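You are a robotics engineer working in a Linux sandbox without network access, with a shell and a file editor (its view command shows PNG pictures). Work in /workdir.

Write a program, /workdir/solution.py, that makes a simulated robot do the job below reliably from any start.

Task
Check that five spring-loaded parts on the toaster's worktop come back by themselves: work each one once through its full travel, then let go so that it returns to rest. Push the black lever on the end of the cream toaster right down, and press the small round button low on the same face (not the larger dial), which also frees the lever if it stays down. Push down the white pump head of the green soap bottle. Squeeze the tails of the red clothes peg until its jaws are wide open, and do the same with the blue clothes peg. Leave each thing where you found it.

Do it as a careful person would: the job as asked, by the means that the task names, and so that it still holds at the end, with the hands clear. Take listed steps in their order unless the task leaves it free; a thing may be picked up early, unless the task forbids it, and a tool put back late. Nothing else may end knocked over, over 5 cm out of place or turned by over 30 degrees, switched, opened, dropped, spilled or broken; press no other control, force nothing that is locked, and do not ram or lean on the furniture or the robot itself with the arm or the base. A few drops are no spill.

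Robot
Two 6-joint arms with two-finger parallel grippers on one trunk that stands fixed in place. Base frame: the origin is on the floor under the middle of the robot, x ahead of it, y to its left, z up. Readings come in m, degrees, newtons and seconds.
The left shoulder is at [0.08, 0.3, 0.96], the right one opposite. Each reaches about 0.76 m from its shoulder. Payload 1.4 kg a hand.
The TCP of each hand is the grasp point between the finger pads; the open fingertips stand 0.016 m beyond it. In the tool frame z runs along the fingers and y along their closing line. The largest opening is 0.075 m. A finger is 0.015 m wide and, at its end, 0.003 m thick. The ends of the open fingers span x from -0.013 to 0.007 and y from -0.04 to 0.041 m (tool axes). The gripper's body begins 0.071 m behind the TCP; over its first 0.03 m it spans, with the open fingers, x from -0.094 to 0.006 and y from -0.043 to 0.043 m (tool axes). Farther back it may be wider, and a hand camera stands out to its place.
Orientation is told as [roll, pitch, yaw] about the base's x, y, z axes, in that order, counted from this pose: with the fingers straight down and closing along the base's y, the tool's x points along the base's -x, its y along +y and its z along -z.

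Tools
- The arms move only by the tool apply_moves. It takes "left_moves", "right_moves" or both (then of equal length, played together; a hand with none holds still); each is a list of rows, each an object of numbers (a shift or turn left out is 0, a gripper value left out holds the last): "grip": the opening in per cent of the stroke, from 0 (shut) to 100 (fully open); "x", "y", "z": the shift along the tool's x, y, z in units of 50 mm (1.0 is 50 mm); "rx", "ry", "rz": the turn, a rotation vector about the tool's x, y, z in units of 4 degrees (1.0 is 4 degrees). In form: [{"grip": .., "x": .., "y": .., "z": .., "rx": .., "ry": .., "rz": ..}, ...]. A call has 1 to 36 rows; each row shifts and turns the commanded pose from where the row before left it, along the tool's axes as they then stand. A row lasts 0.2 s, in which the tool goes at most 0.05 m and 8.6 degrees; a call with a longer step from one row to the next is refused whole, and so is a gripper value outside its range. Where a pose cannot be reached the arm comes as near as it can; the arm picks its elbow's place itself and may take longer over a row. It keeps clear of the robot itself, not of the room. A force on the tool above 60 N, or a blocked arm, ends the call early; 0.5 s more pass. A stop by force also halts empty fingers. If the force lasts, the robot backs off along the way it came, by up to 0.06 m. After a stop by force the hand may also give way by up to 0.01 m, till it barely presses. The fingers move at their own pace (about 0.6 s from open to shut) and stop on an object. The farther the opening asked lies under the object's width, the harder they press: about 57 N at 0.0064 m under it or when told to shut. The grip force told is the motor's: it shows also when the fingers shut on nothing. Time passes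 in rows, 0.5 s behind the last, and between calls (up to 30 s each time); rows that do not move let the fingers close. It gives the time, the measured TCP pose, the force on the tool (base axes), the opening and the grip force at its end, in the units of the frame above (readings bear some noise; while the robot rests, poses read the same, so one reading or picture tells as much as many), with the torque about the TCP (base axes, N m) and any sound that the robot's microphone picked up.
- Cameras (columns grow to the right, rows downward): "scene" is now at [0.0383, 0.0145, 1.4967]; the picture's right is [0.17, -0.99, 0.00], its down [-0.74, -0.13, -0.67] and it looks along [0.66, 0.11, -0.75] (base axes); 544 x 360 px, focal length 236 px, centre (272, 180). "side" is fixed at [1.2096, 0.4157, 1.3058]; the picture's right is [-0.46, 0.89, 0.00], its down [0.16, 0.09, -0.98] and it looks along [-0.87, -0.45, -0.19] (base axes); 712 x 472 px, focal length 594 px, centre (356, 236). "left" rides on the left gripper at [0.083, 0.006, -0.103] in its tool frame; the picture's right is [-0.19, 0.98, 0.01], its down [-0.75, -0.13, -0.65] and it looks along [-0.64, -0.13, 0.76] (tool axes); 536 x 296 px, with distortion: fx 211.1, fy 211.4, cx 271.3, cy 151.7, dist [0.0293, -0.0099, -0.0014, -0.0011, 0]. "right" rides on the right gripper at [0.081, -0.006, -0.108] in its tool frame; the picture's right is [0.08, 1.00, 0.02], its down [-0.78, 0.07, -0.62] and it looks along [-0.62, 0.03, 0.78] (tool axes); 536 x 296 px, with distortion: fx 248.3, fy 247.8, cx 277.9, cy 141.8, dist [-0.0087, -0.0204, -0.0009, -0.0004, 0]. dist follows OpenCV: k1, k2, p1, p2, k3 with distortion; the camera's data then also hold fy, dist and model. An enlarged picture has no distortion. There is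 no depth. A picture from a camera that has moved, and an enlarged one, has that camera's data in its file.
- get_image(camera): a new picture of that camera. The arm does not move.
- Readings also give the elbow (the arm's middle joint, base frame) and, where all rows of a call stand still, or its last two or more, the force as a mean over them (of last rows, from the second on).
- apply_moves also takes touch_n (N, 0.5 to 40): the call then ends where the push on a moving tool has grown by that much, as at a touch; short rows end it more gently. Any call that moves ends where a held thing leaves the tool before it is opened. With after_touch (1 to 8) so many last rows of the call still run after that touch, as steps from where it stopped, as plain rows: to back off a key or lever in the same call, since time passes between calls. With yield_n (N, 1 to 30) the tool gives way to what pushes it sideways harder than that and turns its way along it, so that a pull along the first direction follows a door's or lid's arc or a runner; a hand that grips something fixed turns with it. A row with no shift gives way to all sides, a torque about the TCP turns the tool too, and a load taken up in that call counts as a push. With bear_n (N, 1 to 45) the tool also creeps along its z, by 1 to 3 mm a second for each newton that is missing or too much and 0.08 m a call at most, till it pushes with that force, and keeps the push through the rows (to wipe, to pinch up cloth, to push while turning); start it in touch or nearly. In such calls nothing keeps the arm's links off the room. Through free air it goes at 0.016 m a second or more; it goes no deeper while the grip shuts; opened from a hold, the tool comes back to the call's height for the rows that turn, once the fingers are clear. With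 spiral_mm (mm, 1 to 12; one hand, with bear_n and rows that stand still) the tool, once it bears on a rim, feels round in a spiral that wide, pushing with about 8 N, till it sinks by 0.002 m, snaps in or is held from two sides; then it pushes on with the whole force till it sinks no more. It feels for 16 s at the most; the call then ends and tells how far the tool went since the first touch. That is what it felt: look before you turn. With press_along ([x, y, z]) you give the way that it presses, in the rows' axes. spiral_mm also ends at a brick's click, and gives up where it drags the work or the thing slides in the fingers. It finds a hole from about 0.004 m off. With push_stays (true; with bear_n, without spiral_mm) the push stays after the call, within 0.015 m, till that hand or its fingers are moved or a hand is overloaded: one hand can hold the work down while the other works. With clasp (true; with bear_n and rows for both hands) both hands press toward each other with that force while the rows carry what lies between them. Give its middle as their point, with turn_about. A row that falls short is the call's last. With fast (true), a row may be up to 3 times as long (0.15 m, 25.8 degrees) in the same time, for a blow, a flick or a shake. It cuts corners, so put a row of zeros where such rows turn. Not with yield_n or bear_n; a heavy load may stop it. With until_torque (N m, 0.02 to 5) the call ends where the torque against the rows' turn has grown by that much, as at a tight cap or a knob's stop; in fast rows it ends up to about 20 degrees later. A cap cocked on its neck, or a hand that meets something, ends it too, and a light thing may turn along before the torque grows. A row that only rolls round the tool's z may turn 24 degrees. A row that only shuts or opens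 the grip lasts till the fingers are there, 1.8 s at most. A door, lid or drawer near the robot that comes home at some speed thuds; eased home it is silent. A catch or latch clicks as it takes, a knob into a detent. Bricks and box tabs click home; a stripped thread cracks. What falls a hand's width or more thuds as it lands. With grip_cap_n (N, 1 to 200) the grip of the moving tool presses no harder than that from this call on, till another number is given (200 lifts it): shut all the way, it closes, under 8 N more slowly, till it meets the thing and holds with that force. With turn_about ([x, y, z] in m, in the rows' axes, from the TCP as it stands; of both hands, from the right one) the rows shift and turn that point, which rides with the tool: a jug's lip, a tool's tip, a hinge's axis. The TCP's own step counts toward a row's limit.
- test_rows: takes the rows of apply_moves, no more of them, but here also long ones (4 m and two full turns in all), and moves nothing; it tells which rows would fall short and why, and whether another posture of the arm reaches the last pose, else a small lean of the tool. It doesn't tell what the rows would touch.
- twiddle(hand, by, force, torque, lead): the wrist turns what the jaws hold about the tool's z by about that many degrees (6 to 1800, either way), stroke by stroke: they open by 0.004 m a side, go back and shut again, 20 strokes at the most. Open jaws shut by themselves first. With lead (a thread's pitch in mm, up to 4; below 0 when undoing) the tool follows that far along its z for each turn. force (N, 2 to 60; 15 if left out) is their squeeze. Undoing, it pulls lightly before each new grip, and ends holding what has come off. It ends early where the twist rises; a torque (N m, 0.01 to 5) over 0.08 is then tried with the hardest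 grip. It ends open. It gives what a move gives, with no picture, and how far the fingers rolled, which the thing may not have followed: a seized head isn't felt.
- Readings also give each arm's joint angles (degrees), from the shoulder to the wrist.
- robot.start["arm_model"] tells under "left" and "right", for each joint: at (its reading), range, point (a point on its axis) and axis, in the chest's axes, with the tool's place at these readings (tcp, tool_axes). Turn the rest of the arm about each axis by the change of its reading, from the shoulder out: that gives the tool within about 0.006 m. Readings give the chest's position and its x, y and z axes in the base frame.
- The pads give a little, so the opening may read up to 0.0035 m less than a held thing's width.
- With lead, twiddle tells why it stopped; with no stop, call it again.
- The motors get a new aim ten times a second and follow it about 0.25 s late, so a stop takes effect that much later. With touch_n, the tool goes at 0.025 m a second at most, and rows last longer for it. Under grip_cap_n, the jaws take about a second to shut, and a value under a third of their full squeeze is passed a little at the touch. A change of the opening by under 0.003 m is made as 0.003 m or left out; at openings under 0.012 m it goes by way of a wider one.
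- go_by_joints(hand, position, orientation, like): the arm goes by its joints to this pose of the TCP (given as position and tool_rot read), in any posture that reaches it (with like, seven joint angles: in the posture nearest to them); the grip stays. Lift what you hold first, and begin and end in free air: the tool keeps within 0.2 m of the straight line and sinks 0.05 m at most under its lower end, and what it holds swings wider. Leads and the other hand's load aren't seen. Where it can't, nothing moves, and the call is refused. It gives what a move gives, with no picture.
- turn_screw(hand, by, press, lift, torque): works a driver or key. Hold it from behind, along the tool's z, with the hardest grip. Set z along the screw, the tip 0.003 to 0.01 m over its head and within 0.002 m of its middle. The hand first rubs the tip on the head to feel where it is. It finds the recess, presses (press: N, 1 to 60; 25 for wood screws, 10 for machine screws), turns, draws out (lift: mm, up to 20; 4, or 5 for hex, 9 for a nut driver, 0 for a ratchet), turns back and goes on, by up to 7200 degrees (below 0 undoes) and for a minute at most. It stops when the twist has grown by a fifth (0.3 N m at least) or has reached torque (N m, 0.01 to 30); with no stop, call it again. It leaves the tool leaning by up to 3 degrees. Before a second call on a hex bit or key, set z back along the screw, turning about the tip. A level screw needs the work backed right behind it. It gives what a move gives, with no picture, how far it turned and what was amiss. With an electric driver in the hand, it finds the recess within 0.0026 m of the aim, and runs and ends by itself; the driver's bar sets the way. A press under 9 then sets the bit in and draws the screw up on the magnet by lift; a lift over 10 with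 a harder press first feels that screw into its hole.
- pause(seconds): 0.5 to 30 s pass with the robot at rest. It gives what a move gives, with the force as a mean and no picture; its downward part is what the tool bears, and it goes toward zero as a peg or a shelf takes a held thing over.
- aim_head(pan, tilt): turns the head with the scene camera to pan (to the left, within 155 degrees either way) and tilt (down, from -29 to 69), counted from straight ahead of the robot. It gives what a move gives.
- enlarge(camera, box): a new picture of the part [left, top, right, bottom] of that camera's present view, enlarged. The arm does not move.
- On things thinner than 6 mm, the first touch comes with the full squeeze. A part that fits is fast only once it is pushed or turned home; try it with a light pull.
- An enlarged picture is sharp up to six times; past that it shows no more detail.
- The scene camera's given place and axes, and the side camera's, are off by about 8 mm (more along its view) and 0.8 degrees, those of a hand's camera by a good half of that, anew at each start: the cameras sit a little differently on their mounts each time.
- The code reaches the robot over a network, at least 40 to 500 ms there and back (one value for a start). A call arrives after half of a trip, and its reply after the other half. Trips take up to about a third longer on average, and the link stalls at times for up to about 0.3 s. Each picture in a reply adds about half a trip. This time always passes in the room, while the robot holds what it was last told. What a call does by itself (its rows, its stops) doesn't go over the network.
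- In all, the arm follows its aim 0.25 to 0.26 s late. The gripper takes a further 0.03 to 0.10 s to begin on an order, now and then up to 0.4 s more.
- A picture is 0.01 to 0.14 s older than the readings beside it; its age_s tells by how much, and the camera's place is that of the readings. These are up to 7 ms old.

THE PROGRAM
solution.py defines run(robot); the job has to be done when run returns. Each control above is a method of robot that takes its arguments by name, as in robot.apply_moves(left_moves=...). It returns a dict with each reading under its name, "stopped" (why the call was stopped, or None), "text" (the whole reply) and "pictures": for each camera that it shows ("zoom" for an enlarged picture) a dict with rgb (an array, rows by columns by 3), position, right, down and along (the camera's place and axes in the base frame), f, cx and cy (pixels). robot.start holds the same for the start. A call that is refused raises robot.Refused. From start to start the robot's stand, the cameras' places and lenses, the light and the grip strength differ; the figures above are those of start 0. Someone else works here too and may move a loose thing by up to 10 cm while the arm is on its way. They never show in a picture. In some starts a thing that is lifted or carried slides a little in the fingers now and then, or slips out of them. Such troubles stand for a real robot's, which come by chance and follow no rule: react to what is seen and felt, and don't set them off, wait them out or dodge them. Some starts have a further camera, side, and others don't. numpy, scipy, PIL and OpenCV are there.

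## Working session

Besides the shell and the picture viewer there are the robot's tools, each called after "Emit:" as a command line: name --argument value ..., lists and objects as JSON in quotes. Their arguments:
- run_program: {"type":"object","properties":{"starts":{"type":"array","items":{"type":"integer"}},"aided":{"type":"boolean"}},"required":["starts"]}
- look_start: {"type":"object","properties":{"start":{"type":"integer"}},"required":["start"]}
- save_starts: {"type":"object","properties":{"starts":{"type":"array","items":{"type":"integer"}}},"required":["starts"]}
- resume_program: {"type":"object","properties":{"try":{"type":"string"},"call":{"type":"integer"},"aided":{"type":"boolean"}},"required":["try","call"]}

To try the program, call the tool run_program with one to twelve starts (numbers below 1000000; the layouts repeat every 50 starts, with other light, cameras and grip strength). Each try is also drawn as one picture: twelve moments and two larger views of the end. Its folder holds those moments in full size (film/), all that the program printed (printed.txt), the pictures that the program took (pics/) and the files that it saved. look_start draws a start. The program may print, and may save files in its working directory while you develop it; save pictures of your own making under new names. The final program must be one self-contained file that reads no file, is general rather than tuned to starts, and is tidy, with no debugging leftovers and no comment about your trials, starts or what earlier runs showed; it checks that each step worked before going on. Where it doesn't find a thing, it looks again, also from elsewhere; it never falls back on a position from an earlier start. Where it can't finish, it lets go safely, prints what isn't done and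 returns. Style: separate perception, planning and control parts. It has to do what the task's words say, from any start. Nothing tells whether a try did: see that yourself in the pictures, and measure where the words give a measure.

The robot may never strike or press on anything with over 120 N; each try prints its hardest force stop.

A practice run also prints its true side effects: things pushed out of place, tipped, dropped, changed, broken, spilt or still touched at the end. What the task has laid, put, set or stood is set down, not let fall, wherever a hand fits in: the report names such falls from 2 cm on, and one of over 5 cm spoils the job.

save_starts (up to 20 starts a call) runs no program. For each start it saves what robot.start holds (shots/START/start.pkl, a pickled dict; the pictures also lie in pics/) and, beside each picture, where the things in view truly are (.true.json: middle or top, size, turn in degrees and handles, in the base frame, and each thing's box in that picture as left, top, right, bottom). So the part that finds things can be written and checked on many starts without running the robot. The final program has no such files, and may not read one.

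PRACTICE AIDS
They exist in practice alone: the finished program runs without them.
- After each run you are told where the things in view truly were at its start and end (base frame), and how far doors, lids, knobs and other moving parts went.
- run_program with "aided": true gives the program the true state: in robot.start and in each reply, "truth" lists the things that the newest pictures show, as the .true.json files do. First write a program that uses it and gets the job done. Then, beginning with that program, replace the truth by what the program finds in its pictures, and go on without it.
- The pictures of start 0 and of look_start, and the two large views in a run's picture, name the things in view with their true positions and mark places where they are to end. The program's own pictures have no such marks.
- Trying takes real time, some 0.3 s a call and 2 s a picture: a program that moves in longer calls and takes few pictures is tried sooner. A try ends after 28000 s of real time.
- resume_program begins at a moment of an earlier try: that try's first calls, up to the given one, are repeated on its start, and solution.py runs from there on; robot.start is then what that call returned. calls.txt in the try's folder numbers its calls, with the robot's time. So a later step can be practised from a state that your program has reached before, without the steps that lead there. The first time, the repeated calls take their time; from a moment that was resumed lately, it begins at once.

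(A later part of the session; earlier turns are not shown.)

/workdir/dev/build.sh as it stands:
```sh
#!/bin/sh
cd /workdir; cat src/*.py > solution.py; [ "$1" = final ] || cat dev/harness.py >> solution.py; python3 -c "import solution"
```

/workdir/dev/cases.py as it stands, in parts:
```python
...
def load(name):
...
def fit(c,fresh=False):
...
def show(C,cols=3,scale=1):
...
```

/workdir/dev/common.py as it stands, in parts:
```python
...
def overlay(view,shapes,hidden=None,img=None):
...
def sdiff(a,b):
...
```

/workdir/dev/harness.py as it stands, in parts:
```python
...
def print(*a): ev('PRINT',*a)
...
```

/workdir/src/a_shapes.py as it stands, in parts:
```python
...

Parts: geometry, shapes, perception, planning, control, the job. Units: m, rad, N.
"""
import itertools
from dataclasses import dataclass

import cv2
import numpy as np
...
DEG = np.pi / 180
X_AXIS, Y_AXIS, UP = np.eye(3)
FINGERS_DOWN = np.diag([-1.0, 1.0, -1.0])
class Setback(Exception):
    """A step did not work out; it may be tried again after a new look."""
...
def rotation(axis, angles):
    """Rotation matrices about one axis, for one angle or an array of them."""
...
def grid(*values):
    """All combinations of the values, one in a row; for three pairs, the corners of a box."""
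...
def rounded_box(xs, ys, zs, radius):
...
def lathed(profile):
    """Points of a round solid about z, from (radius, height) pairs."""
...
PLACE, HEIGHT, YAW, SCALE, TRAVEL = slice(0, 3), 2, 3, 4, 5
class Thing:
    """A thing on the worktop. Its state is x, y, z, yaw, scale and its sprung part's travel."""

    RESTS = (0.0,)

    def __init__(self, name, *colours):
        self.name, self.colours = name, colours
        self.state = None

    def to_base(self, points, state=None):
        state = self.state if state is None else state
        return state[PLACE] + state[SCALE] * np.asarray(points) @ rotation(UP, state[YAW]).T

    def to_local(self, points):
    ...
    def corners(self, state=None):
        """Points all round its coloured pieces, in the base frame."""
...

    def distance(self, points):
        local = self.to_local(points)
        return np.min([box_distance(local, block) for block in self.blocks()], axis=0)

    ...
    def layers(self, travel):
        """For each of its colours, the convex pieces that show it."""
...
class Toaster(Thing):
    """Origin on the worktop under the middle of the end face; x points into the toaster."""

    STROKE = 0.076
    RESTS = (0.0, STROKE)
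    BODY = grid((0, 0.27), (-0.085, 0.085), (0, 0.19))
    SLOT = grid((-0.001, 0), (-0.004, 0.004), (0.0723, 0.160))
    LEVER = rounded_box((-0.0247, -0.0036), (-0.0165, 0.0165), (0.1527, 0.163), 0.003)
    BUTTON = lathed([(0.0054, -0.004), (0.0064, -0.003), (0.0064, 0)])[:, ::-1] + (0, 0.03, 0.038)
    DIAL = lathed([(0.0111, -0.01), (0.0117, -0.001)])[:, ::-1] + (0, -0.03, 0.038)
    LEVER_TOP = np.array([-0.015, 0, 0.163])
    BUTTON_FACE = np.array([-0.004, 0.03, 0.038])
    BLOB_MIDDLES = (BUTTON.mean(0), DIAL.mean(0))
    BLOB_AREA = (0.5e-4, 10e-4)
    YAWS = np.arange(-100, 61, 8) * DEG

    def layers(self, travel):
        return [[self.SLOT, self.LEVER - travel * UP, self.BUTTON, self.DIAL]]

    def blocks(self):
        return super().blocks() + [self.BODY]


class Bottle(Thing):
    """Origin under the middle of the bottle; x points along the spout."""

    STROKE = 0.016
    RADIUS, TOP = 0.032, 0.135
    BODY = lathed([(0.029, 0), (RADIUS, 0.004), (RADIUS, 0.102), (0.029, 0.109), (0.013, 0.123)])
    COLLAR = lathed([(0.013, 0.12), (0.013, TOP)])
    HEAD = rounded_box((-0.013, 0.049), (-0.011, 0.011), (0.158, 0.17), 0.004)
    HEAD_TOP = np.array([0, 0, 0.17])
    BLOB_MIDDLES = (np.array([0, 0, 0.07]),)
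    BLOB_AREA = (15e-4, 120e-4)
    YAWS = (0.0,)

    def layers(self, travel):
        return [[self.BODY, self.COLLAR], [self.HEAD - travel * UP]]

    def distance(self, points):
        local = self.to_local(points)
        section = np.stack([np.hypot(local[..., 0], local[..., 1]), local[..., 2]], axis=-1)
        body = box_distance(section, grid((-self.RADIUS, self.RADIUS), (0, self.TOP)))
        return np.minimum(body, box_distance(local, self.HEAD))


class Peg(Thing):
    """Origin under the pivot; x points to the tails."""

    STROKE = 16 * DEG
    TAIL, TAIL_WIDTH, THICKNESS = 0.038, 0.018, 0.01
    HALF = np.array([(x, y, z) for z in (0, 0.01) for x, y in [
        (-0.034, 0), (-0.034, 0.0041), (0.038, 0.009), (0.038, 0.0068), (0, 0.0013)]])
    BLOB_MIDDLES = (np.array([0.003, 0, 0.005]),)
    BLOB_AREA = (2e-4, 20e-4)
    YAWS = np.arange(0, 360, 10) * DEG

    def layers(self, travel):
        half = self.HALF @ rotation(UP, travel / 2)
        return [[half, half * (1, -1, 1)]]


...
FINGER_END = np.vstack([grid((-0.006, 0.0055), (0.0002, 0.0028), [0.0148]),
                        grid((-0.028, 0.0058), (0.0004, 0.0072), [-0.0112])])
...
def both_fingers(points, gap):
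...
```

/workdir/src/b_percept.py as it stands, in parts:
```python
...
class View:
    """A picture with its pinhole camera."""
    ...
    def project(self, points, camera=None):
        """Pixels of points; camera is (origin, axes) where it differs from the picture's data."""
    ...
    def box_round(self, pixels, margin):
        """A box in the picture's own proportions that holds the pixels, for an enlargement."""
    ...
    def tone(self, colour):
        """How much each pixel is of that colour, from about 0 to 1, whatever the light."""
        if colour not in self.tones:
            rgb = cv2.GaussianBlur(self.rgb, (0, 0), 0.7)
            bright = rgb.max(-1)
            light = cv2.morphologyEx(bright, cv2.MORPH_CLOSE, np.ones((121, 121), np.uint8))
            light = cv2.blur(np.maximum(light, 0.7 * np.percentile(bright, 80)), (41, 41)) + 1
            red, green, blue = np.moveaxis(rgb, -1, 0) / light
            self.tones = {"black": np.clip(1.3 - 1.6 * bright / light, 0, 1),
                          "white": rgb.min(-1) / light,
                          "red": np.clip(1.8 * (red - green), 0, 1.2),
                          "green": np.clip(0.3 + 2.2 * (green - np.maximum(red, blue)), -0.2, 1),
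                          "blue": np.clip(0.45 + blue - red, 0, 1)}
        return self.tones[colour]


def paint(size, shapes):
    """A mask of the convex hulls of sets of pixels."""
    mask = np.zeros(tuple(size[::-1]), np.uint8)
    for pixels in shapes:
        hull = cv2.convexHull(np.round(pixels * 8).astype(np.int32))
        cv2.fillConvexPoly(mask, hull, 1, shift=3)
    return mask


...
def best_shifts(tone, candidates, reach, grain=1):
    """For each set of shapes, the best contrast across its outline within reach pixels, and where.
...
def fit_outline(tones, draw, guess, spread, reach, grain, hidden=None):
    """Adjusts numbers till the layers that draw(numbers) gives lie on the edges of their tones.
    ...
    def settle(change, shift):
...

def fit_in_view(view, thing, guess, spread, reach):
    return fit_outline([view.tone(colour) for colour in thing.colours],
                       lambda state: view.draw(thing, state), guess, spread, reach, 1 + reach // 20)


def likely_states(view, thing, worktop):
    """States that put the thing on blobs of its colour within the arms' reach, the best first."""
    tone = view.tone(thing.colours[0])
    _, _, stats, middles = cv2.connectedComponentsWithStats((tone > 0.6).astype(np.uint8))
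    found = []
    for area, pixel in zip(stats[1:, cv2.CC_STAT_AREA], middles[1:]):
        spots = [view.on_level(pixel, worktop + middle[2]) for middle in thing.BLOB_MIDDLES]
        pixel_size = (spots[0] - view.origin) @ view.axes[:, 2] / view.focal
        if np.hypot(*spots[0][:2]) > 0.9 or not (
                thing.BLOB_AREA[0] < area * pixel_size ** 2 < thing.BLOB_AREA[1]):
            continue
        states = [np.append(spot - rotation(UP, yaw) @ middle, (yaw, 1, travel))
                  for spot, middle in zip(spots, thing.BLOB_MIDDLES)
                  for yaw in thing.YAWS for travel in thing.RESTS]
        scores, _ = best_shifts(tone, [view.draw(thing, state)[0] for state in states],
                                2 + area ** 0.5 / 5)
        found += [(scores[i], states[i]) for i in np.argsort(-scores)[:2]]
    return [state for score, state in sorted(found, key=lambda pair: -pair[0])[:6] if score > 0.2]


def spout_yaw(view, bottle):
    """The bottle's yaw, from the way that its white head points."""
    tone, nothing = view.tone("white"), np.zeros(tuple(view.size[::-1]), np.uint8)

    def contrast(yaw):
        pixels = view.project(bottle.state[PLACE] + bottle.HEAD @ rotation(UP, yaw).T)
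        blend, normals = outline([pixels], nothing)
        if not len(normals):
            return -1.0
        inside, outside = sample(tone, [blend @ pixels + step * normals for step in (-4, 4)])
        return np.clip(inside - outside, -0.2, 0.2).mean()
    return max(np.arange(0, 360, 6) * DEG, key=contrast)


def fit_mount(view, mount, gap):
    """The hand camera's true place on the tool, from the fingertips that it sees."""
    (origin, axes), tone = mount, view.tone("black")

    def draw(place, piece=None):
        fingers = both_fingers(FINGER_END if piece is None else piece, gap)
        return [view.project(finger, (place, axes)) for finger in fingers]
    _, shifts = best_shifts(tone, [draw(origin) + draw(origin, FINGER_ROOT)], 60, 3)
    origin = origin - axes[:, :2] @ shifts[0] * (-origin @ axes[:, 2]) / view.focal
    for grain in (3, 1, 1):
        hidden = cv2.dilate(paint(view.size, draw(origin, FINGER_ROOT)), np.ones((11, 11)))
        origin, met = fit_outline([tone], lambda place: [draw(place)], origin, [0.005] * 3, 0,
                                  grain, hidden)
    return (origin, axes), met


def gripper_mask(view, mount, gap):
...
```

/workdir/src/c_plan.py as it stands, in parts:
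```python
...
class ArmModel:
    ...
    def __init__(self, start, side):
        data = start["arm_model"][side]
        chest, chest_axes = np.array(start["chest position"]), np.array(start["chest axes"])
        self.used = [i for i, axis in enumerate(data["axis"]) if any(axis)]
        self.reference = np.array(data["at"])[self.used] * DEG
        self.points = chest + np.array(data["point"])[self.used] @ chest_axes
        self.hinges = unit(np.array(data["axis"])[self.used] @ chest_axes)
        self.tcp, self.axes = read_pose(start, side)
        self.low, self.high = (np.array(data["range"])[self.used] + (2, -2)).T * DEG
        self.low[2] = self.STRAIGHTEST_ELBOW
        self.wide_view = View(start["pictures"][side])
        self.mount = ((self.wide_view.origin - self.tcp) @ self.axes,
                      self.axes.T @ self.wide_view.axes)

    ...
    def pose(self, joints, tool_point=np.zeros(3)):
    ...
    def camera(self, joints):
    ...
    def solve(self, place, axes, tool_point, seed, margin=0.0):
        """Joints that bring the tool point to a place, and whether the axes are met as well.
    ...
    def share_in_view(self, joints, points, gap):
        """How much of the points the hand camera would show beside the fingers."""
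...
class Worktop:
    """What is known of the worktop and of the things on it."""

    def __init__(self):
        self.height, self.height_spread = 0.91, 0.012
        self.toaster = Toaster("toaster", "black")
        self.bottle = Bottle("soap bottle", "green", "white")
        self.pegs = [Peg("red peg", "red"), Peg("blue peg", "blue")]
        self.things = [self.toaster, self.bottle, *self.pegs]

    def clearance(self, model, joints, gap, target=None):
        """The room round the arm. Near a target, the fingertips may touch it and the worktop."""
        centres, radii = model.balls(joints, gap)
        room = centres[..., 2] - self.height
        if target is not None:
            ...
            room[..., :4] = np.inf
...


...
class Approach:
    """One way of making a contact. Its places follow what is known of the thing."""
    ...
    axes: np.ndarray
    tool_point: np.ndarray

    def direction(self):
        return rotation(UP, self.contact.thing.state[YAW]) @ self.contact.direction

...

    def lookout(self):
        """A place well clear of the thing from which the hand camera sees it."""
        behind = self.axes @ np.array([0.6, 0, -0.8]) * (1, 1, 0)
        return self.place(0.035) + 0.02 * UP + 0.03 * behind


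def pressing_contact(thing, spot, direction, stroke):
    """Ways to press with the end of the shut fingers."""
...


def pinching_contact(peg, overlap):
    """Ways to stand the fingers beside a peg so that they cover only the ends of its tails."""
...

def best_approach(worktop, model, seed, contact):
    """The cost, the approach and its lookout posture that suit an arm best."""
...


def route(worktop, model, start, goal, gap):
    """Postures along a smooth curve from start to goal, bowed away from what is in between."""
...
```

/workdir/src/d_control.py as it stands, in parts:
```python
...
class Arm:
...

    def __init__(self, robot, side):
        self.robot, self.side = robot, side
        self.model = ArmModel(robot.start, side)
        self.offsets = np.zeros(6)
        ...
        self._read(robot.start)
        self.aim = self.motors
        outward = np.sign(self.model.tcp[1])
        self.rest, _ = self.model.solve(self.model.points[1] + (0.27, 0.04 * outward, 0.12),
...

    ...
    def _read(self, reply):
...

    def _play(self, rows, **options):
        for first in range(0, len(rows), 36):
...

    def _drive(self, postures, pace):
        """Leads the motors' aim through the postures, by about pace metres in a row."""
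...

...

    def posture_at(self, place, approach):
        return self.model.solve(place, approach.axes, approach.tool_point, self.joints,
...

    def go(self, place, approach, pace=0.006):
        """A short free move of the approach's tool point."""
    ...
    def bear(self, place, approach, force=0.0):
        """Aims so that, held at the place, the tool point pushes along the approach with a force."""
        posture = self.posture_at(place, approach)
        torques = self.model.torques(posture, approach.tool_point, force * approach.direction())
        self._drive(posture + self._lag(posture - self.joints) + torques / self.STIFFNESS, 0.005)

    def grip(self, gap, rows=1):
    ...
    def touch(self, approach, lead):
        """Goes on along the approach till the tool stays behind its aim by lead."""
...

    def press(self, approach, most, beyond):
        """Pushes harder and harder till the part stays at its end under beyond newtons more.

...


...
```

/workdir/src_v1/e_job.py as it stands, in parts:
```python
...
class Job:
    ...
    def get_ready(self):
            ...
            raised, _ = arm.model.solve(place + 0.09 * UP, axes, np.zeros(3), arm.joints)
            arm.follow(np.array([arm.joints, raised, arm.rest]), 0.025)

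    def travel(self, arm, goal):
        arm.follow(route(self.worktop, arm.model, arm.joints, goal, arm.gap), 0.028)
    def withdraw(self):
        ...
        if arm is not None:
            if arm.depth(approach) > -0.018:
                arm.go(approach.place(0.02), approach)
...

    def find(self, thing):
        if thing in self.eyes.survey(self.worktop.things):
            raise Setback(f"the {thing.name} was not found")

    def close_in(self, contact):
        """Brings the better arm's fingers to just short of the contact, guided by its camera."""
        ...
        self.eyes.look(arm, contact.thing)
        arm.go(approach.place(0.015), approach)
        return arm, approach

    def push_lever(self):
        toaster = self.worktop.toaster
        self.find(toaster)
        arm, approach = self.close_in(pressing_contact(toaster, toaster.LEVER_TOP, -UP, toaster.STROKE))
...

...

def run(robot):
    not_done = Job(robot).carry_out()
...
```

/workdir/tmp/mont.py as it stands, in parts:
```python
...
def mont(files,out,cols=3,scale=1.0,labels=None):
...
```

View /workdir/tmp/a.png

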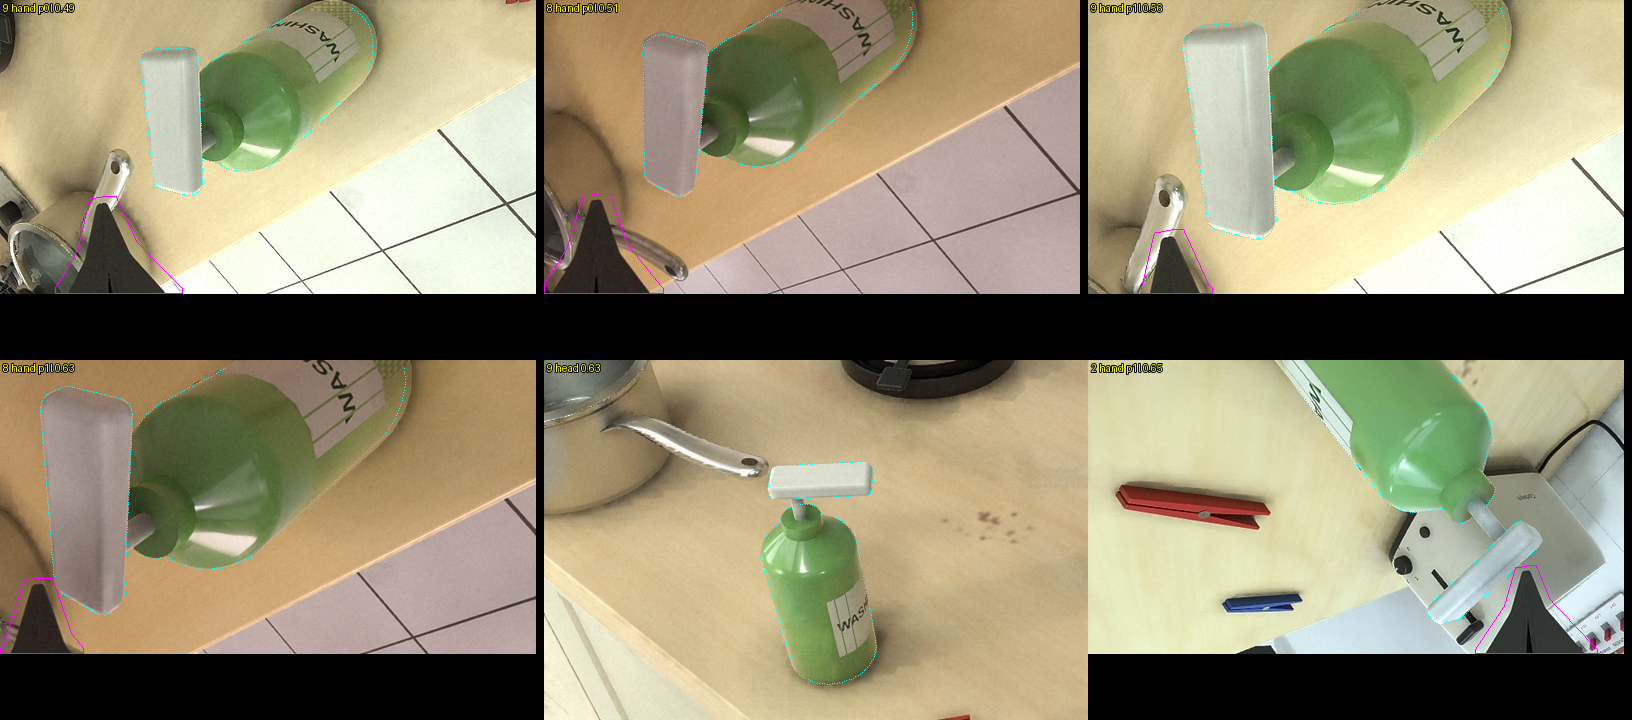

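```bash
cd /workdir && grep -h mount runs/008*/events.txt | awk '{print $6}' | tr '\n' ' '; python3 - <<'E'
p='src/a_shapes.py'; s=open(p).read()
s=s.replace("    SLOT = grid((-0.001, 0), (-0.004, 0.004), (0.0723, 0.160))\n","""    SLOT = np.vstack([grid((-0.0012, -0.0006), (-0.0035, 0.0035), [0.0724]),
                      grid((-0.0012, 0.0037), (-0.0035, 0.0035), [0.16])])
""")
s=s.replace("lathed([(0.029, 0), (RADIUS, 0.004), (RADIUS, 0.102), (0.029, 0.109), (0.013, 0.123)])","lathed([(0.03, 0), (0.0315, 0.004), (RADIUS, 0.105), (0.0303, 0.1105), (0.013, 0.1245)])")
s=s.replace("rounded_box((-0.013, 0.049), (-0.011, 0.011), (0.158, 0.17), 0.004)","rounded_box((-0.014, 0.05), (-0.012, 0.012), (0.1585, 0.1705), 0.004)").replace("HEAD_TOP = np.array([0, 0, 0.17])","HEAD_TOP = np.array([0.002, 0, 0.1705])")
s=s.replace("""for z in (0, 0.01) for x, y in [
        (-0.034, 0), (-0.034, 0.0041), (0.038, 0.009), (0.038, 0.0068), (0, 0.0013)]])""","""for z in (0, 0.0095) for x, y in [
        (-0.034, 0), (-0.034, 0.004), (0.038, 0.009), (0.038, 0.0065), (0, 0.0011)]])""").replace("0.038, 0.018, 0.01\n","0.038, 0.018, 0.0095\n")
s=s.replace('''    RESTS = (0.0,)
''','''    RESTS = (0.0,)
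    CRISP_SHARE = 0.6
''')
s=s.replace('''    YAWS = np.arange(-100, 61, 8) * DEG
''','''    YAWS = np.arange(-100, 61, 8) * DEG
    SPREAD = (0.02, 0.02, 0.02, 6 * DEG, 0, 0.002)
''').replace('''    YAWS = (0.0,)
''','''    YAWS = (0.0,)
    SPREAD = (0.02, 0.02, 0.02, 6 * DEG, 0, 0.003)
    CRISP_SHARE = 0.42
''').replace('''    YAWS = np.arange(0, 360, 10) * DEG
''','''    YAWS = np.arange(0, 360, 10) * DEG
    SPREAD = (0.02, 0.02, 0, 6 * DEG, 0.06, 2 * DEG)
''')
s=s.replace('''    def distance(self, points):
        local = self.to_local(points)
        return np.min(''','''    def marks(self, travel):
        """A few points from each of its coloured pieces, in the base frame."""
        pieces = sum(self.layers(travel), [])
        return self.to_base(np.vstack([piece[::len(piece) // 8] for piece in pieces]))

    def distance(self, points):
        local = self.to_local(points)
        return np.min(''')
open(p,'w').write(s)

p='src/b_percept.py'; s=open(p).read()
a=s.index('def fit_in_view'); b=s.index('def likely_states')
s=s[:a]+'''def fit_in_view(view, thing, guess, reach):
    return fit_outline([view.tone(colour) for colour in thing.colours],
                       lambda state: view.draw(thing, state), guess, thing.SPREAD, reach,
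                       1 + reach // 20)


'''+s[b:]
a=s.index('def spout_yaw'); b=s.index('def fit_mount')
s=s[:a]+'''def with_spout(view, bottle, guess):
    """A bottle's state with the yaw in which its white head points."""
    state, _ = fit_outline([view.tone("green")], lambda numbers: view.draw(bottle, numbers)[:1],
                           guess, (0.02, 0.02, 0.01, 0, 0, 0), 12, 1)
    states = np.tile(state, (60, 1))
    states[:, YAW] = np.arange(0, 360, 6) * DEG
    scores, _ = best_shifts(view.tone("white"), [view.draw(bottle, each)[1] for each in states], 2)
    return states[scores.argmax()]


def sightings(view, thing, worktop):
    """States in which the thing fits an overview picture, the best first."""
    guesses = likely_states(view, thing, worktop)
    if isinstance(thing, Bottle):
        guesses = [with_spout(view, thing, guess) for guess in guesses]
    fits = sorted((fit_in_view(view, thing, guess, 12) for guess in guesses), key=lambda fit: -fit[1])
    return [state for state, met in fits[:2] if met > thing.CRISP_SHARE]


'''+s[b:]
open(p,'w').write(s)

p='src/c_plan.py'; s=open(p).read()
s=s.replace("self.height, self.height_spread = 0.91, 0.012","self.height = self.USUAL_HEIGHT").replace('''things on it."""

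''','''things on it."""

    USUAL_HEIGHT = 0.9

''')
a=s.index('    def lookout(self)'); b=s.index('def pressing_contact')
s=s[:a].rstrip()+'''

    def lookout(self):
        return self.place() + self.standoff


'''+s[b:]
s=s.replace('''    tool_point: np.ndarray

''','''    tool_point: np.ndarray
    standoff: np.ndarray = None     # from the contact to the place for the first look

''')
a=s.index('def best_approach'); b=s.index('def route')
s=s[:a]+'''def shortfall(value, wanted):
    return np.maximum(1 - value / wanted, 0) ** 2


def best_approach(worktop, model, seed, contact):
    """The cost, the approach and its lookout posture that suit an arm best."""
    thing, every = contact.thing, Approach(contact, contact.axes, contact.tool_points)
    costs, joints = contact.costs.copy(), np.tile(seed, (len(contact.costs), 1))
    for depth in (contact.stroke, -0.02):
        left = np.flatnonzero(np.isfinite(costs))
        if not len(left):
            return np.inf, None, None
        joints[left], met = model.solve(every.place(-depth), contact.axes[left],
                                        contact.tool_points[left], joints[left], margin=6 * DEG)
        room = worktop.clearance(model, joints[left], contact.gap, thing)
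        marks = thing.marks(thing.state[TRAVEL] + max(depth, 0))
        costs[left] += np.where(met & (room > 0.005), 8 * shortfall(room, 0.025), np.inf)
        costs[left] += 3 * shortfall(model.share_in_view(joints[left], marks, contact.gap), 1)
        if contact.stroke:
            costs += 4 * shortfall(model.high[WRIST] - joints[:, WRIST], 40 * DEG)
    plans = []
    for i in np.argsort(costs)[:5]:
        approach = Approach(contact, contact.axes[i], contact.tool_points[i])
        cost, approach.standoff, posture = best_lookout(worktop, model, joints[i], approach)
        plans.append((costs[i] + cost, approach, posture))
    return min(plans, key=lambda plan: plan[0])


def best_lookout(worktop, model, near, approach):
    """The cost, standoff and posture of a place well clear of all from which the thing is seen."""
    contact, across = approach.contact, np.linspace(-0.05, 0.05, 5)
    standoffs = grid(across, across, (0.02, 0.04, 0.07)) - 0.03 * approach.direction()
    joints, met = model.solve(approach.place() + standoffs,
                              np.tile(approach.axes, (len(standoffs), 1, 1)), approach.tool_point,
                              near, margin=6 * DEG)
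    marks = contact.thing.marks(contact.thing.state[TRAVEL])
    costs = (12 * shortfall(worktop.clearance(model, joints, contact.gap), 0.055)
             + 12 * shortfall(worktop.clearance(model, (joints + near) / 2, contact.gap), 0.025)
             + 3 * shortfall(model.share_in_view(joints, marks, contact.gap), 1)
             + 5 * np.linalg.norm(standoffs, axis=1) + 0.5 * ~met)
    best = costs.argmin()
    return costs[best], standoffs[best], joints[best]


'''+s[b:]
s=s.replace('''planning

class ArmModel''','''planning

ELBOW, WRIST = 2, 3


class ArmModel''').replace("self.low[2] =","self.low[ELBOW] =")
open(p,'w').write(s)

p='src/d_control.py'; s=open(p).read()
a=s.index('    def posture_at'); 
s=s[:a]+'''    def settle(self):
        """Has the robot itself set the aim to the rest posture, which clears any slip of the aim."""
        place, axes = self.model.pose(self.rest)
        angles = Rotation.from_matrix(axes @ FINGERS_DOWN).as_euler("xyz", degrees=True)
        like = np.zeros(7)
        like[self.model.used] = self.rest / DEG
        self._call(self.robot.go_by_joints, hand=self.side, position=place.tolist(),
                   orientation=angles.tolist(), like=like.tolist())
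        self.aim = self.rest

'''+s[a:]
a=s.index('    def _play'); b=s.index('    def _drive')
s=s[:a]+'''    def _call(self, control, **arguments):
        try:
            reply = control(**arguments)
            self._read(reply)
            trouble = reply["stopped"] or "out of reach" in reply["text"] and "out of reach"
        except self.robot.Refused as refusal:
            trouble = f"refused: {refusal}"
        if trouble:
            self.aim, self.force = self.motors, 0.0
            raise Setback(f"the {self.side} arm stopped: {trouble}")

    def _play(self, rows):
        for first in range(0, len(rows), 36):
            self._call(self.robot.apply_moves, **{self.side + "_moves": rows[first:first + 36]})

'''+s[b:]
s=s.replace('''        self.aim = self.motors
        outward''','''        self.aim, self.force = self.motors, 0.0
        outward''')
s=s.replace('''force * approach.direction())
''','''force * approach.direction())
        self.force = force
''')
a=s.index('    def press(self'); 
s=s[:a]+'''    def lean(self, approach, force):
        """Pushes with a force, and follows the part for as long as it gives way."""
        for _ in range(8):
            before = self.depth(approach)
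            self.bear(approach.place(-before), approach, force)
            if self.depth(approach) > approach.contact.stroke + 0.012 + force * self.MOST_GIVE:
                raise Setback(f"the fingers are off the {approach.contact.thing.name}")
            if self.depth(approach) - before < 0.006:
                return

    def ease_off(self, approach):
        """Lets a sprung part push the tool back, no faster than the push fades."""
        while self.force > 0:
            self.bear(approach.place(-self.depth(approach)), approach, max(self.force - 2.5, 0))


class Eyes:
    """Takes the pictures and keeps the worktop's state up to date."""

    HEAD_AIMS = ((0, 47), (14, 43), (-14, 52))
    OFFSET_SPREAD = np.array([0.7, 1, 1, 2.5, 2.5, 2.5]) * DEG

    def __init__(self, robot, worktop):
        self.robot, self.worktop = robot, worktop
        self.head_aim = self.wide_view = None

    def _enlarge(self, camera, wide_view, pixels, margin):
        reply = self.robot.enlarge(camera=camera, box=wide_view.box_round(pixels, margin))
        return View(reply["pictures"]["zoom"])

    def _head_view(self, points, margin):
        return self._enlarge("scene", self.wide_view, self.wide_view.project(points), margin)

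    def _aim_head(self, aim):
        if aim != self.head_aim:
            self.robot.aim_head(pan=aim[0], tilt=aim[1])
            self.wide_view = View(self.robot.get_image(camera="scene")["pictures"]["scene"])
            self.head_aim = aim

    def _confirm(self, thing, guess):
        """Fits the thing in a close picture by the head camera; tells whether it is there."""
        state, met = fit_in_view(self._head_view(thing.corners(guess), 10), thing, guess, 30)
        if met < thing.CRISP_SHARE or abs(state[SCALE] - 1) > 0.2:
            return False
        thing.state = state
        if thing is self.worktop.toaster:
            self.worktop.height = state[HEIGHT]
        return True

    def survey(self, wanted):
        """Finds the things with the head camera, and looks round if the wanted one is missing."""
        missing = list(self.worktop.things)
        for aim in self.HEAD_AIMS:
            self._aim_head(aim)
            area = grid((0.3, 0.75), (-0.28, 0.28), self.worktop.height + np.array([0, 0.1]))
            view = self._head_view(area @ rotation(UP, aim[0] * DEG).T, 0)
            missing = [thing for thing in missing if not any(
                self._confirm(thing, state) for state in sightings(view, thing, self.worktop.height))]
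            if all(thing is not wanted and thing.state is not None for thing in missing):
                return
        if wanted in missing:
            raise Setback(f"the {wanted.name} was not found")

    def check_mount(self, arm):
        model = arm.model
        tips = model.wide_view.project(np.vstack(both_fingers(FINGER_END, arm.gap)), model.mount)
        mount, met = fit_mount(self._enlarge(arm.side, model.wide_view, tips, 30), model.mount, arm.gap)
        if met > 0.8:
            model.mount, arm.mount_checked = mount, True

    def look(self, arm, thing, rough=False, travels=()):
        """Fits the thing in the hand camera's picture: corrects its state and the arm's offsets.

        With travels, it also finds how far the sprung part is in, starting from each of them.
        """
        model, wide = arm.model, arm.model.wide_view
        margin = 60 if rough else 25
        pixels = wide.project(thing.corners(), model.camera(arm.joints))
        view = self._enlarge(arm.side, wide, pixels, margin)
        tones = [view.tone(colour) for colour in thing.colours]
        hidden = gripper_mask(view, model.mount, arm.gap)

        def draw(numbers):
            return view.draw(thing, numbers[:6], model.camera(arm.motors + numbers[6:]))
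        spread = np.concatenate([[0.01, 0.01, 0.007, 1.5 * DEG, 0, 0], self.OFFSET_SPREAD])
        spread *= 1.0 if rough else 0.4
        spread[TRAVEL] = thing.SPREAD[TRAVEL] if travels else 0
        fits = []
        for travel in travels or [thing.state[TRAVEL]]:
            guess = np.concatenate([thing.state[:TRAVEL], [travel], arm.offsets])
            fits.append(fit_outline(tones, draw, guess, spread, margin * view.focal / wide.focal,
                                    4 if rough else 3, hidden))
        numbers, met = max(fits, key=lambda fit: fit[1])
        if met < thing.CRISP_SHARE or np.abs(numbers[6:] / self.OFFSET_SPREAD).max() > 5:
            raise Setback(f"the {thing.name} is not where it was seen")
        thing.state, arm.offsets = numbers[:6], numbers[6:]
        return thing.state[TRAVEL]


'''
s=s.replace('''* DEG

    def __init__(self, robot, side)''','''* DEG
    MOST_GIVE = 0.001

    def __init__(self, robot, side)''')
open(p,'w').write(s)

p='src/e_job.py'; s=open(p).read()
s=s.replace('''arm.rest]), 0.025)
''','''arm.rest]), 0.025)
            arm.settle()
''').replace('''            if arm.depth(approach) > -0.018:''','''            arm.ease_off(approach)
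            if arm.depth(approach) > -0.018:''')
a=s.index('    def find(self'); b=s.index('    def close_in')
s=s[:a]+s[b:]
s=s.replace('self.find(','self.eyes.survey(')
a=s.index('        arm.go(approach.place(0.015)'); b=s.index('def run(')
s=s[:a]+'''        for _ in range(4):
            arm.go(approach.place(short_by), approach)
            self.eyes.look(arm, contact.thing)
            miss = np.cross(arm.place(approach.tool_point) - approach.place(), approach.direction())
            if np.linalg.norm(miss) < 0.002:
                break
        return arm, approach

    def push_home(self, thing, spot, step):
        arm, approach = self.close_in(pressing_contact(thing, spot, -UP, thing.STROKE), 0.008)
        arm.bear(approach.place(), approach)
        travel = 0.0
        for force in np.arange(1.5, 45, step):
            arm.lean(approach, force)
            if arm.depth(approach) > thing.STROKE - 0.01:
                likely = min(arm.depth(approach), thing.STROKE)
                before, travel = travel, self.eyes.look(arm, thing, travels=(likely, likely - 0.006))
                if travel > thing.STROKE - 0.002 and travel - before < 0.0007:
                    return travel, force
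        raise Setback("it does not go right down")

    def push_lever(self):
        toaster = self.worktop.toaster
        self.eyes.survey(toaster)
        return self.push_home(toaster, toaster.LEVER_TOP, 1.5)

    def press_button(self):
        toaster = self.worktop.toaster
        self.eyes.survey(toaster)
        arm, approach = self.close_in(pressing_contact(toaster, toaster.BUTTON_FACE, X_AXIS, 0.002), 0.006)
        arm.sounds.clear()
        arm.bear(approach.place(-0.001), approach)
        for force in np.arange(1, 10, 1.0):
            clicked = any("click" in sound for sound in arm.sounds)
            arm.bear(approach.place(-0.003), approach, force + clicked)
            if clicked:
                self.eyes.look(arm, toaster, travels=(0, toaster.STROKE))
                return force
        raise Setback("no click")

    def push_pump(self):
        bottle = self.worktop.bottle
        self.eyes.survey(bottle)
        return self.push_home(bottle, bottle.HEAD_TOP, 2.5)

    def squeeze(self, peg):
        self.eyes.survey(peg)
        arm, approach = self.close_in(pinching_contact(peg, 0.01), 0.014)
        arm.touch(approach, 0.005)
        self.eyes.look(arm, peg)
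        arm.grip(0, rows=6)
        try:
            angle = self.eyes.look(arm, peg, travels=(peg.STROKE / 2, peg.STROKE))
        finally:
            gap = arm.gap
            arm.grip(approach.contact.gap, rows=8)
        peg.state[TRAVEL] = 0
        return angle / DEG, gap


'''+s[b:]
s=s.replace("def close_in(self, contact):","def close_in(self, contact, short_by):")
open(p,'w').write(s)
E
cat > dev/surveytest.py <<'E'
exec(open('/workdir/dev/common.py').read())
import time
for d in sorted(glob.glob('/workdir/runs/008_*')):
    log=pickle.load(open(d+'/log.pkl','rb')); D=pickle.load(open(d+'/data.pkl','rb')); W=Worktop(); v=View(log[D[0][1]][2]['pictures']['zoom']); t0=time.time(); o=[]
    for t,e in zip(W.things,D[1:5]):
        S=sightings(v,t,W.height)
        if not S: o.append('NONE'); continue
        st,met=fit_in_view(View(log[e[1]][2]['pictures']['zoom']),t,S[0],30)
        if t is W.toaster: W.height=st[2]
        o.append(f'{met:.2f} '+' '.join(f'{x:.0f}' if i<4 else f'{x:.1f}' for i,x in enumerate(sdiff(st,e[3]))))
    print(d[-2:],' | '.join(o),f'{time.time()-t0:.1f}s')
E
python3 dev/surveytest.py; python3 dev/plantest.py lbpru 0 4
```

```text
0.99] 0.99] 0.99] 0.99] 0.99] 0.99] 0.98] 0.98] 0.99] 1.0] 0.97] 1.0] 0.98] 0.99] 0.99] 1.0] 0.97] 0.99] 0.97] 0.95] t0 0.98 -17 -3 10 -2 0.0 -0.4 | 0.85 -9 -4 10 -1 0.0 0.3 | 0.99 -15 -1 10 -1 -0.5 3.6 | 0.93 -16 -1 10 -1 -0.5 4.0 1.6s
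11 0.95 4 3 -17 0 0.0 -0.2 | 0.76 5 3 -24 1 0.0 -0.9 | 0.97 1 0 -17 -0 -3.0 5.2 | 0.98 2 1 -17 0 -1.7 8.4 1.2s
12 0.97 -7 2 -3 -0 0.0 -1.0 | NONE | 0.97 -6 3 -3 -0 0.4 7.5 | 1.00 -7 2 -3 -0 0.3 0.4 1.3s
t2 0.96 13 -5 -14 -1 0.0 -0.8 | 0.84 18 -4 -13 0 0.0 0.5 | 0.99 17 -2 -15 -1 -0.8 4.6 | 0.99 14 -2 -15 -0 -0.8 6.8 0.9s
t3 0.97 1 -2 -14 0 0.0 -1.0 | 0.85 5 -1 -16 -1 0.0 -0.7 | 0.99 3 -0 -14 0 -0.7 7.1 | 0.94 4 -1 -14 -0 -5.9 -2.6 1.0s
t5 0.98 -9 -2 -5 0 0.0 -1.0 | 0.81 -8 -1 -8 1 0.0 -0.8 | 0.96 -11 -3 -5 1 -1.0 3.2 | 0.99 -10 -3 -5 1 0.2 5.8 1.2s
t6 0.98 2 -0 -0 -0 0.0 -1.1 | 0.89 8 1 1 -0 0.0 -0.0 | 0.97 6 3 -0 -1 -0.7 7.6 | 0.99 3 3 -0 -1 -0.2 5.0 1.3s
t7 0.98 4 -10 4 -1 0.0 0.3 | NONE | 0.98 4 -10 4 -0 -1.1 6.9 | 0.98 2 -10 4 -1 -0.3 -0.4 0.7s
t8 0.98 3 7 8 -0 0.0 -0.9 | NONE | 0.97 3 9 8 -0 -0.5 0.6 | 0.94 1 7 8 -0 -0.7 5.2 0.9s
t9 0.97 -18 -2 1 0 0.0 -1.1 | 0.62 -18 -1 0 1 0.0 -0.3 | 0.97 -18 -2 1 -0 -0.7 7.6 | 0.94 -16 -4 1 1 -5.3 -1.7 1.1s
0 l r 1.6 [-10  55 -90] [ 26  36  73  22 119 -67] room [24, 52, 52] 1.0s
0 b l 1.5 [-40  70 -75] [31 69 36  5 82 72] room [19, 60, 60] 0.9s
0 p l 1.7 [-30  55  75] [ 14  38  53  35  77 -84] room [21, 52, 52] 1.0s
0 r l 3.6 [ 0  0 44  8] [ 31  58  39  43  69 -35] room [17, 58, 58] 1.2s
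0 u r 2.5 [ 0  0 40  4] [ 28  56  38  74 128  76] room [29, 60, 60] 1.2s
4 l l 1.3 [-50  50  90] [ 46  34  72  24  87 -93] room [24, 54, 54] 1.0s
4 b l 1.1 [-50  65 -90] [ 32  39  88 -11  73  82] room [21, 60, 60] 0.9s
4 p l 1.4 [-10  45 -90] [18 24 68 44 95 95] room [20, 51, 51] 1.0s
4 r l 1.2 [ 0  0 24  0] [ 37  43  56  59  79 -25] room [31, 57, 57] 1.3s
4 u r 0.4 [ 0  0 16  0] [ 31  16  95  61 104  62] room [31, 56, 54] 1.3s
```

```bash
cd /workdir && cat > tmp/b2.py <<'E'
exec(open('/workdir/dev/common.py').read())
ims=[]
for n in (12,7,8):
    d=f'runs/008_start{n}'; log=pickle.load(open(d+'/log.pkl','rb')); D=pickle.load(open(d+'/data.pkl','rb')); W=Worktop(); v=View(log[D[0][1]][2]['pictures']['zoom'])
    t=v.tone('green'); p=v.project(D[2][3][:3]+[0,0,.07]).astype(int); print(n,np.median(t),t[p[1],p[0]],v.rgb[p[1],p[0]],np.median(v.rgb,(0,1)),len(likely_states(v,W.bottle,.91)))
for n in (3,9):
    d=f'runs/008_start{n}'; log=pickle.load(open(d+'/log.pkl','rb')); D=pickle.load(open(d+'/data.pkl','rb')); W=Worktop(); v=View(log[D[0][1]][2]['pictures']['zoom'])
    t=W.pegs[1]; S=sightings(v,t,D[4][3][2]); print([sdiff(s,D[4][3]) for s in S]); z=View(log[D[4][1]][2]['pictures']['zoom']); st,met=fit_in_view(z,t,S[0],30)
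    c=z.project(st[:3]).astype(int); ims.append(overlay(z,z.draw(t,st))[c[1]-100:c[1]+100,c[0]-110:c[0]+110])
mont(ims,'tmp/a.png',2,2)
E
python3 tmp/b2.py
```

```text
12 0.1977686 0.6986175 [ 88. 127.  72.] [172. 160. 138.] 0
7 0.23824568 0.73961353 [118. 162.  85.] [186. 178. 142.] 0
8 -0.0042223036 0.27510875 [109. 107.  75.] [178. 149. 113.] 0
[array([-5.4,  2.3,  0. ,  0. , -1.9, -1.9])]
[array([-16.7,  -3.9,   0. ,   0.7,  -2.1,   4. ]), array([-16.7,  -3.9,   0. ,   0.7,  -2. ,   3.7])]
```

View /workdir/tmp/a.png

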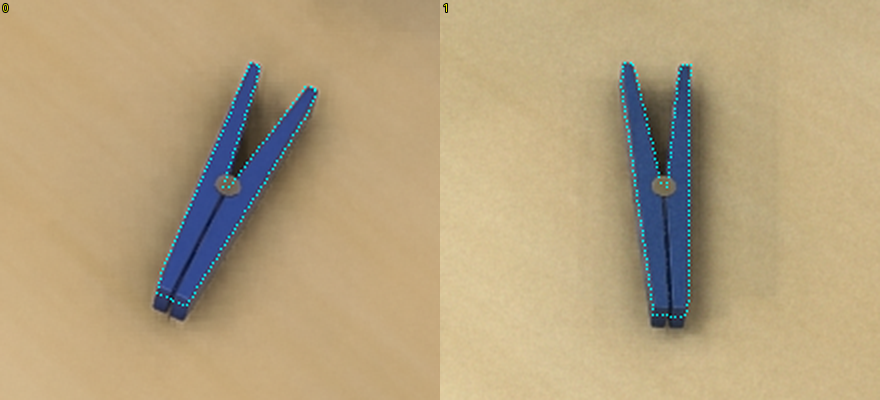

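```bash
cd /workdir && python3 - <<'E'
p='src/b_percept.py'; s=open(p).read()
a=s.index('            self.tones = {"black"'); b=s.index('        return self.tones[colour]')
s=s[:a]+'''            self.tones = {"black": np.clip(1.3 - 1.6 * bright / light, 0, 1),
                          "white": rgb.min(-1) / light,
                          "red": np.clip(1.8 * excess(red, green), 0, 1),
                          "green": np.clip(0.3 + 4.5 * excess(green, np.maximum(red, blue)), -0.3, 1),
                          "blue": np.clip(0.4 + 1.6 * excess(blue, red), -0.1, 1)}
'''+s[b:]
s=s.replace('''def paint(''','''def excess(channel, other):
    return (channel - other) / (channel + other + 0.1)


def paint(''')
s=s.replace("    _, _, stats, middles = cv2.connectedComponentsWithStats((tone > 0.6).astype(np.uint8))","""    coloured = tone > np.median(tone) + 0.42
    _, _, stats, middles = cv2.connectedComponentsWithStats(coloured.astype(np.uint8))""").replace("if score > 0.2]","if score > 0.08]")
open(p,'w').write(s)
E
python3 dev/surveytest.py; cat > dev/fittest.py <<'E'
exec(open('/workdir/dev/cases.py').read())
for nm in sys.argv[1:]:
    C=load(nm)
    for c in C: fit(c,True)
    C.sort(key=lambda c:c['met']); print(nm,np.mean([c['met'] for c in C]).round(2),[(c['tag'],round(float(c['met']),2)) for c in C[:6]])
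show(C[:3])
E
python3 dev/fittest.py "soap bottle" "blue peg" "red peg"
```

```text
t0 0.98 -17 -3 10 -2 0.0 -0.4 | 0.89 -8 -3 10 -1 0.0 0.1 | 0.98 -15 -1 10 -1 -1.2 3.6 | 0.99 -16 -1 10 -1 -2.2 2.7 1.6s
11 0.95 4 3 -17 0 0.0 -0.2 | 0.81 6 3 -25 1 0.0 -1.3 | 0.91 0 0 -17 -0 -3.6 4.6 | 1.00 2 1 -17 0 -3.6 3.9 1.2s
12 0.97 -7 2 -3 -0 0.0 -1.0 | 0.81 -4 3 -5 0 0.0 -0.6 | 1.00 -6 3 -3 -0 0.0 7.9 | 0.98 -7 2 -3 0 -0.1 -0.4 1.7s
t2 0.96 13 -5 -14 -1 0.0 -0.8 | 0.92 19 -4 -15 0 0.0 0.1 | 1.00 17 -2 -15 -1 -1.2 6.0 | 1.00 14 -2 -15 -0 -1.8 5.9 1.6s
t3 0.97 1 -2 -14 0 0.0 -1.0 | 0.92 5 -1 -16 -1 0.0 -0.9 | 0.99 3 -0 -14 0 -0.9 8.4 | 0.92 4 -1 -14 -0 -6.4 0.1 1.6s
t5 0.98 -9 -2 -5 0 0.0 -1.0 | 0.88 -7 -1 -10 1 0.0 -1.1 | 1.00 -11 -3 -5 1 -1.9 2.7 | 0.99 -10 -4 -5 1 -1.6 5.7 2.0s
t6 0.98 2 -0 -0 -0 0.0 -1.1 | 1.00 7 1 2 0 0.0 0.1 | 0.88 6 3 -0 -1 -1.0 7.3 | 1.00 3 3 -0 -1 -1.3 6.2 1.6s
t7 0.98 4 -10 4 -1 0.0 0.3 | 0.88 9 -10 0 -0 0.0 0.5 | 0.99 4 -10 4 -0 -1.8 7.1 | 0.93 4 -12 4 0 -14.4 -8.1 1.6s
t8 0.98 3 7 8 -0 0.0 -0.9 | 0.87 5 10 7 0 0.0 -1.1 | 1.00 3 9 8 -0 -1.0 5.2 | 0.99 1 7 8 -0 -2.9 -3.1 1.8s
t9 0.97 -18 -2 1 0 0.0 -1.1 | 0.69 -16 -0 -2 1 0.0 -1.0 | 1.00 -18 -2 1 -0 -1.3 7.9 | 0.97 -15 -4 1 1 -7.6 1.0 1.9s
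soap bottle 0.8 [('9 hand p0l', 0.5), ('8 hand p0l', 0.56), ('9 hand p1l', 0.56), ('2 hand p1l', 0.64), ('8 hand p1l', 0.64), ('9 head', 0.69)]
blue peg 0.94 [('7 hand u1r', 0.81), ('12 hand u0r', 0.82), ('0 hand u1r', 0.88), ('9 hand u0r', 0.88), ('9 hand u1r', 0.88), ('3 hand u1l', 0.9)]
red peg 0.92 [('0 hand r0l', 0.75), ('0 hand r1l', 0.77), ('5 hand r1l', 0.78), ('3 hand r1r', 0.8), ('3 hand r0r', 0.84), ('6 head', 0.89)]
```

View /workdir/tmp/a.png

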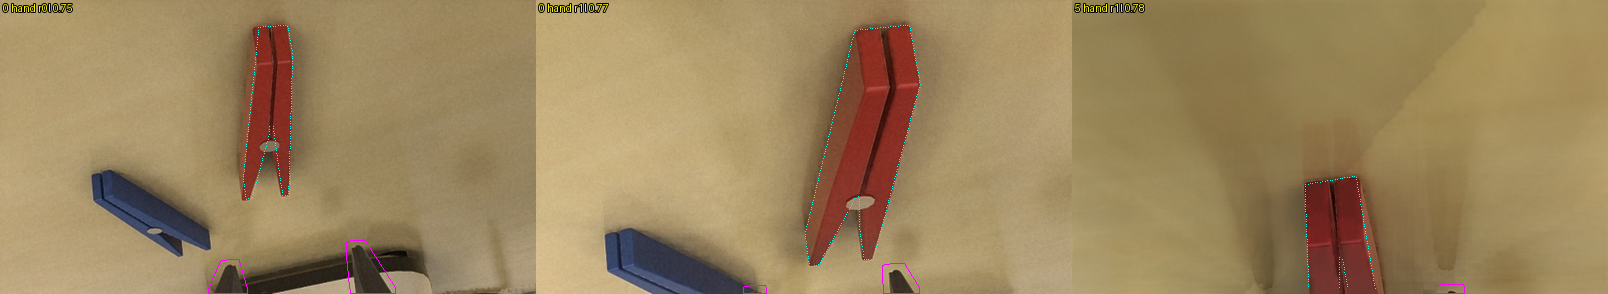

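```bash
cd /workdir && python3 - <<'E'
p='src/b_percept.py'; s=open(p).read()
a=s.index('def fit_in_view'); b=s.index('def likely_states')
s=s[:a]+'''def fit_in_view(view, thing, guess, reach):
    """The best fit in a picture by the head camera, from each of the sizes the thing comes in."""
    tones = [view.tone(colour) for colour in thing.colours]
    guesses = np.tile(guess, (len(thing.SIZES), 1))
    guesses[:, SCALE] = thing.SIZES
    return max((fit_outline(tones, lambda state: view.draw(thing, state), each, thing.SPREAD,
                            reach, 1 + reach // 20) for each in guesses), key=lambda fit: fit[1])


'''+s[b:]
open(p,'w').write(s)
p='src/a_shapes.py'; s=open(p).read()
s=s.replace('''    CRISP_SHARE = 0.6
''','''    SIZES = (1.0,)
    CRISP_SHARE = 0.6
''').replace('''    SPREAD = (0.02, 0.02, 0, 6 * DEG, 0.06, 2 * DEG)''','''    SIZES = (0.94, 1.02, 1.1)
    SPREAD = (0.02, 0.02, 0, 4 * DEG, 0.03, 2 * DEG)''')
open(p,'w').write(s)
E
python3 dev/surveytest.py | cut -d'|' -f3,4
sed -i 's/"blue": np.clip(0.4 + 1.6 \* excess(blue, red), -0.1, 1)/"blue": np.clip(0.55 + 2.2 * excess(blue, red), -0.2, 1)/; s/np.clip(1.8 \* excess(red, green), 0, 1)/np.clip(2.4 * excess(red, green), 0, 1)/' src/b_percept.py; echo; python3 dev/surveytest.py | cut -d'|' -f3,4;  python3 dev/fittest.py "blue peg" "red peg"
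```

```text
 0.99 -15 -1 10 -1 -1.3 2.9 | 0.99 -16 -1 10 -1 -2.3 2.5 2.0s
 0.91 0 0 -17 -0 -3.5 4.9 | 1.00 2 1 -17 1 -3.4 3.7 1.6s
 1.00 -6 3 -3 -0 -0.0 8.2 | 0.99 -7 2 -3 0 1.0 -0.9 2.2s
 1.00 17 -2 -15 -1 -1.3 5.9 | 1.00 14 -2 -15 -0 -1.9 6.0 2.0s
 0.99 3 -0 -14 0 -0.8 8.7 | 0.91 4 -1 -14 -0 -5.4 -0.9 2.0s
 1.00 -11 -3 -5 1 -1.9 2.8 | 1.00 -10 -4 -5 1 -1.4 5.6 2.5s
 0.88 6 3 -0 -1 -0.7 7.3 | 1.00 3 3 -0 -1 -1.4 6.6 2.0s
 0.99 4 -10 4 -0 -1.9 6.9 | 0.95 4 -12 4 0 -14.4 -8.2 2.0s
 1.00 3 9 8 -0 -1.0 6.6 | 1.00 1 7 8 -0 -2.3 -3.4 2.1s
 1.00 -18 -2 1 -0 -1.5 8.3 | 0.97 -15 -4 1 1 -7.9 1.7 2.3s

 1.00 -15 -1 10 -1 -0.8 3.3 | 0.99 -16 -1 10 -1 -1.6 4.6 1.9s
 0.90 1 0 -17 -0 -2.1 4.1 | 1.00 2 1 -17 0 -2.5 6.1 1.5s
 1.00 -6 3 -3 -0 0.0 8.8 | 0.99 -7 2 -3 0 0.9 7.3 2.1s
 1.00 17 -2 -15 -1 -1.1 5.4 | 1.00 14 -2 -15 -0 -1.1 8.8 2.0s
 0.99 3 -0 -14 0 -0.9 8.3 | 0.89 3 -0 -14 -0 -2.1 8.4 1.9s
 1.00 -11 -3 -5 1 -1.6 3.0 | 1.00 -10 -4 -5 1 -0.6 6.2 2.4s
 0.88 6 3 -0 -1 -0.6 4.8 | 1.00 3 3 -0 -1 -0.7 5.9 2.0s
 0.99 4 -10 4 -0 -1.4 7.0 | 0.99 2 -11 4 -0 -0.4 5.2 1.9s
 1.00 3 9 8 -0 -0.1 4.4 | 1.00 1 7 8 -0 -2.1 -0.2 2.1s
 1.00 -18 -2 1 -0 -1.5 8.5 | 0.94 -17 -4 1 1 -3.1 9.3 2.2s
blue peg 0.92 [('7 hand u0r', 0.76), ('7 hand u1r', 0.8), ('8 hand u0r', 0.8), ('9 hand u1r', 0.81), ('12 hand u0r', 0.82), ('12 hand u1r', 0.82)]
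red peg 0.92 [('0 hand r0l', 0.77), ('5 hand r1l', 0.82), ('3 hand r1r', 0.83), ('3 hand r0r', 0.87), ('6 hand r0l', 0.87), ('0 hand r1l', 0.88)]
```

```bash
cd /workdir && sh dev/build.sh
```

```text
(no output)
```

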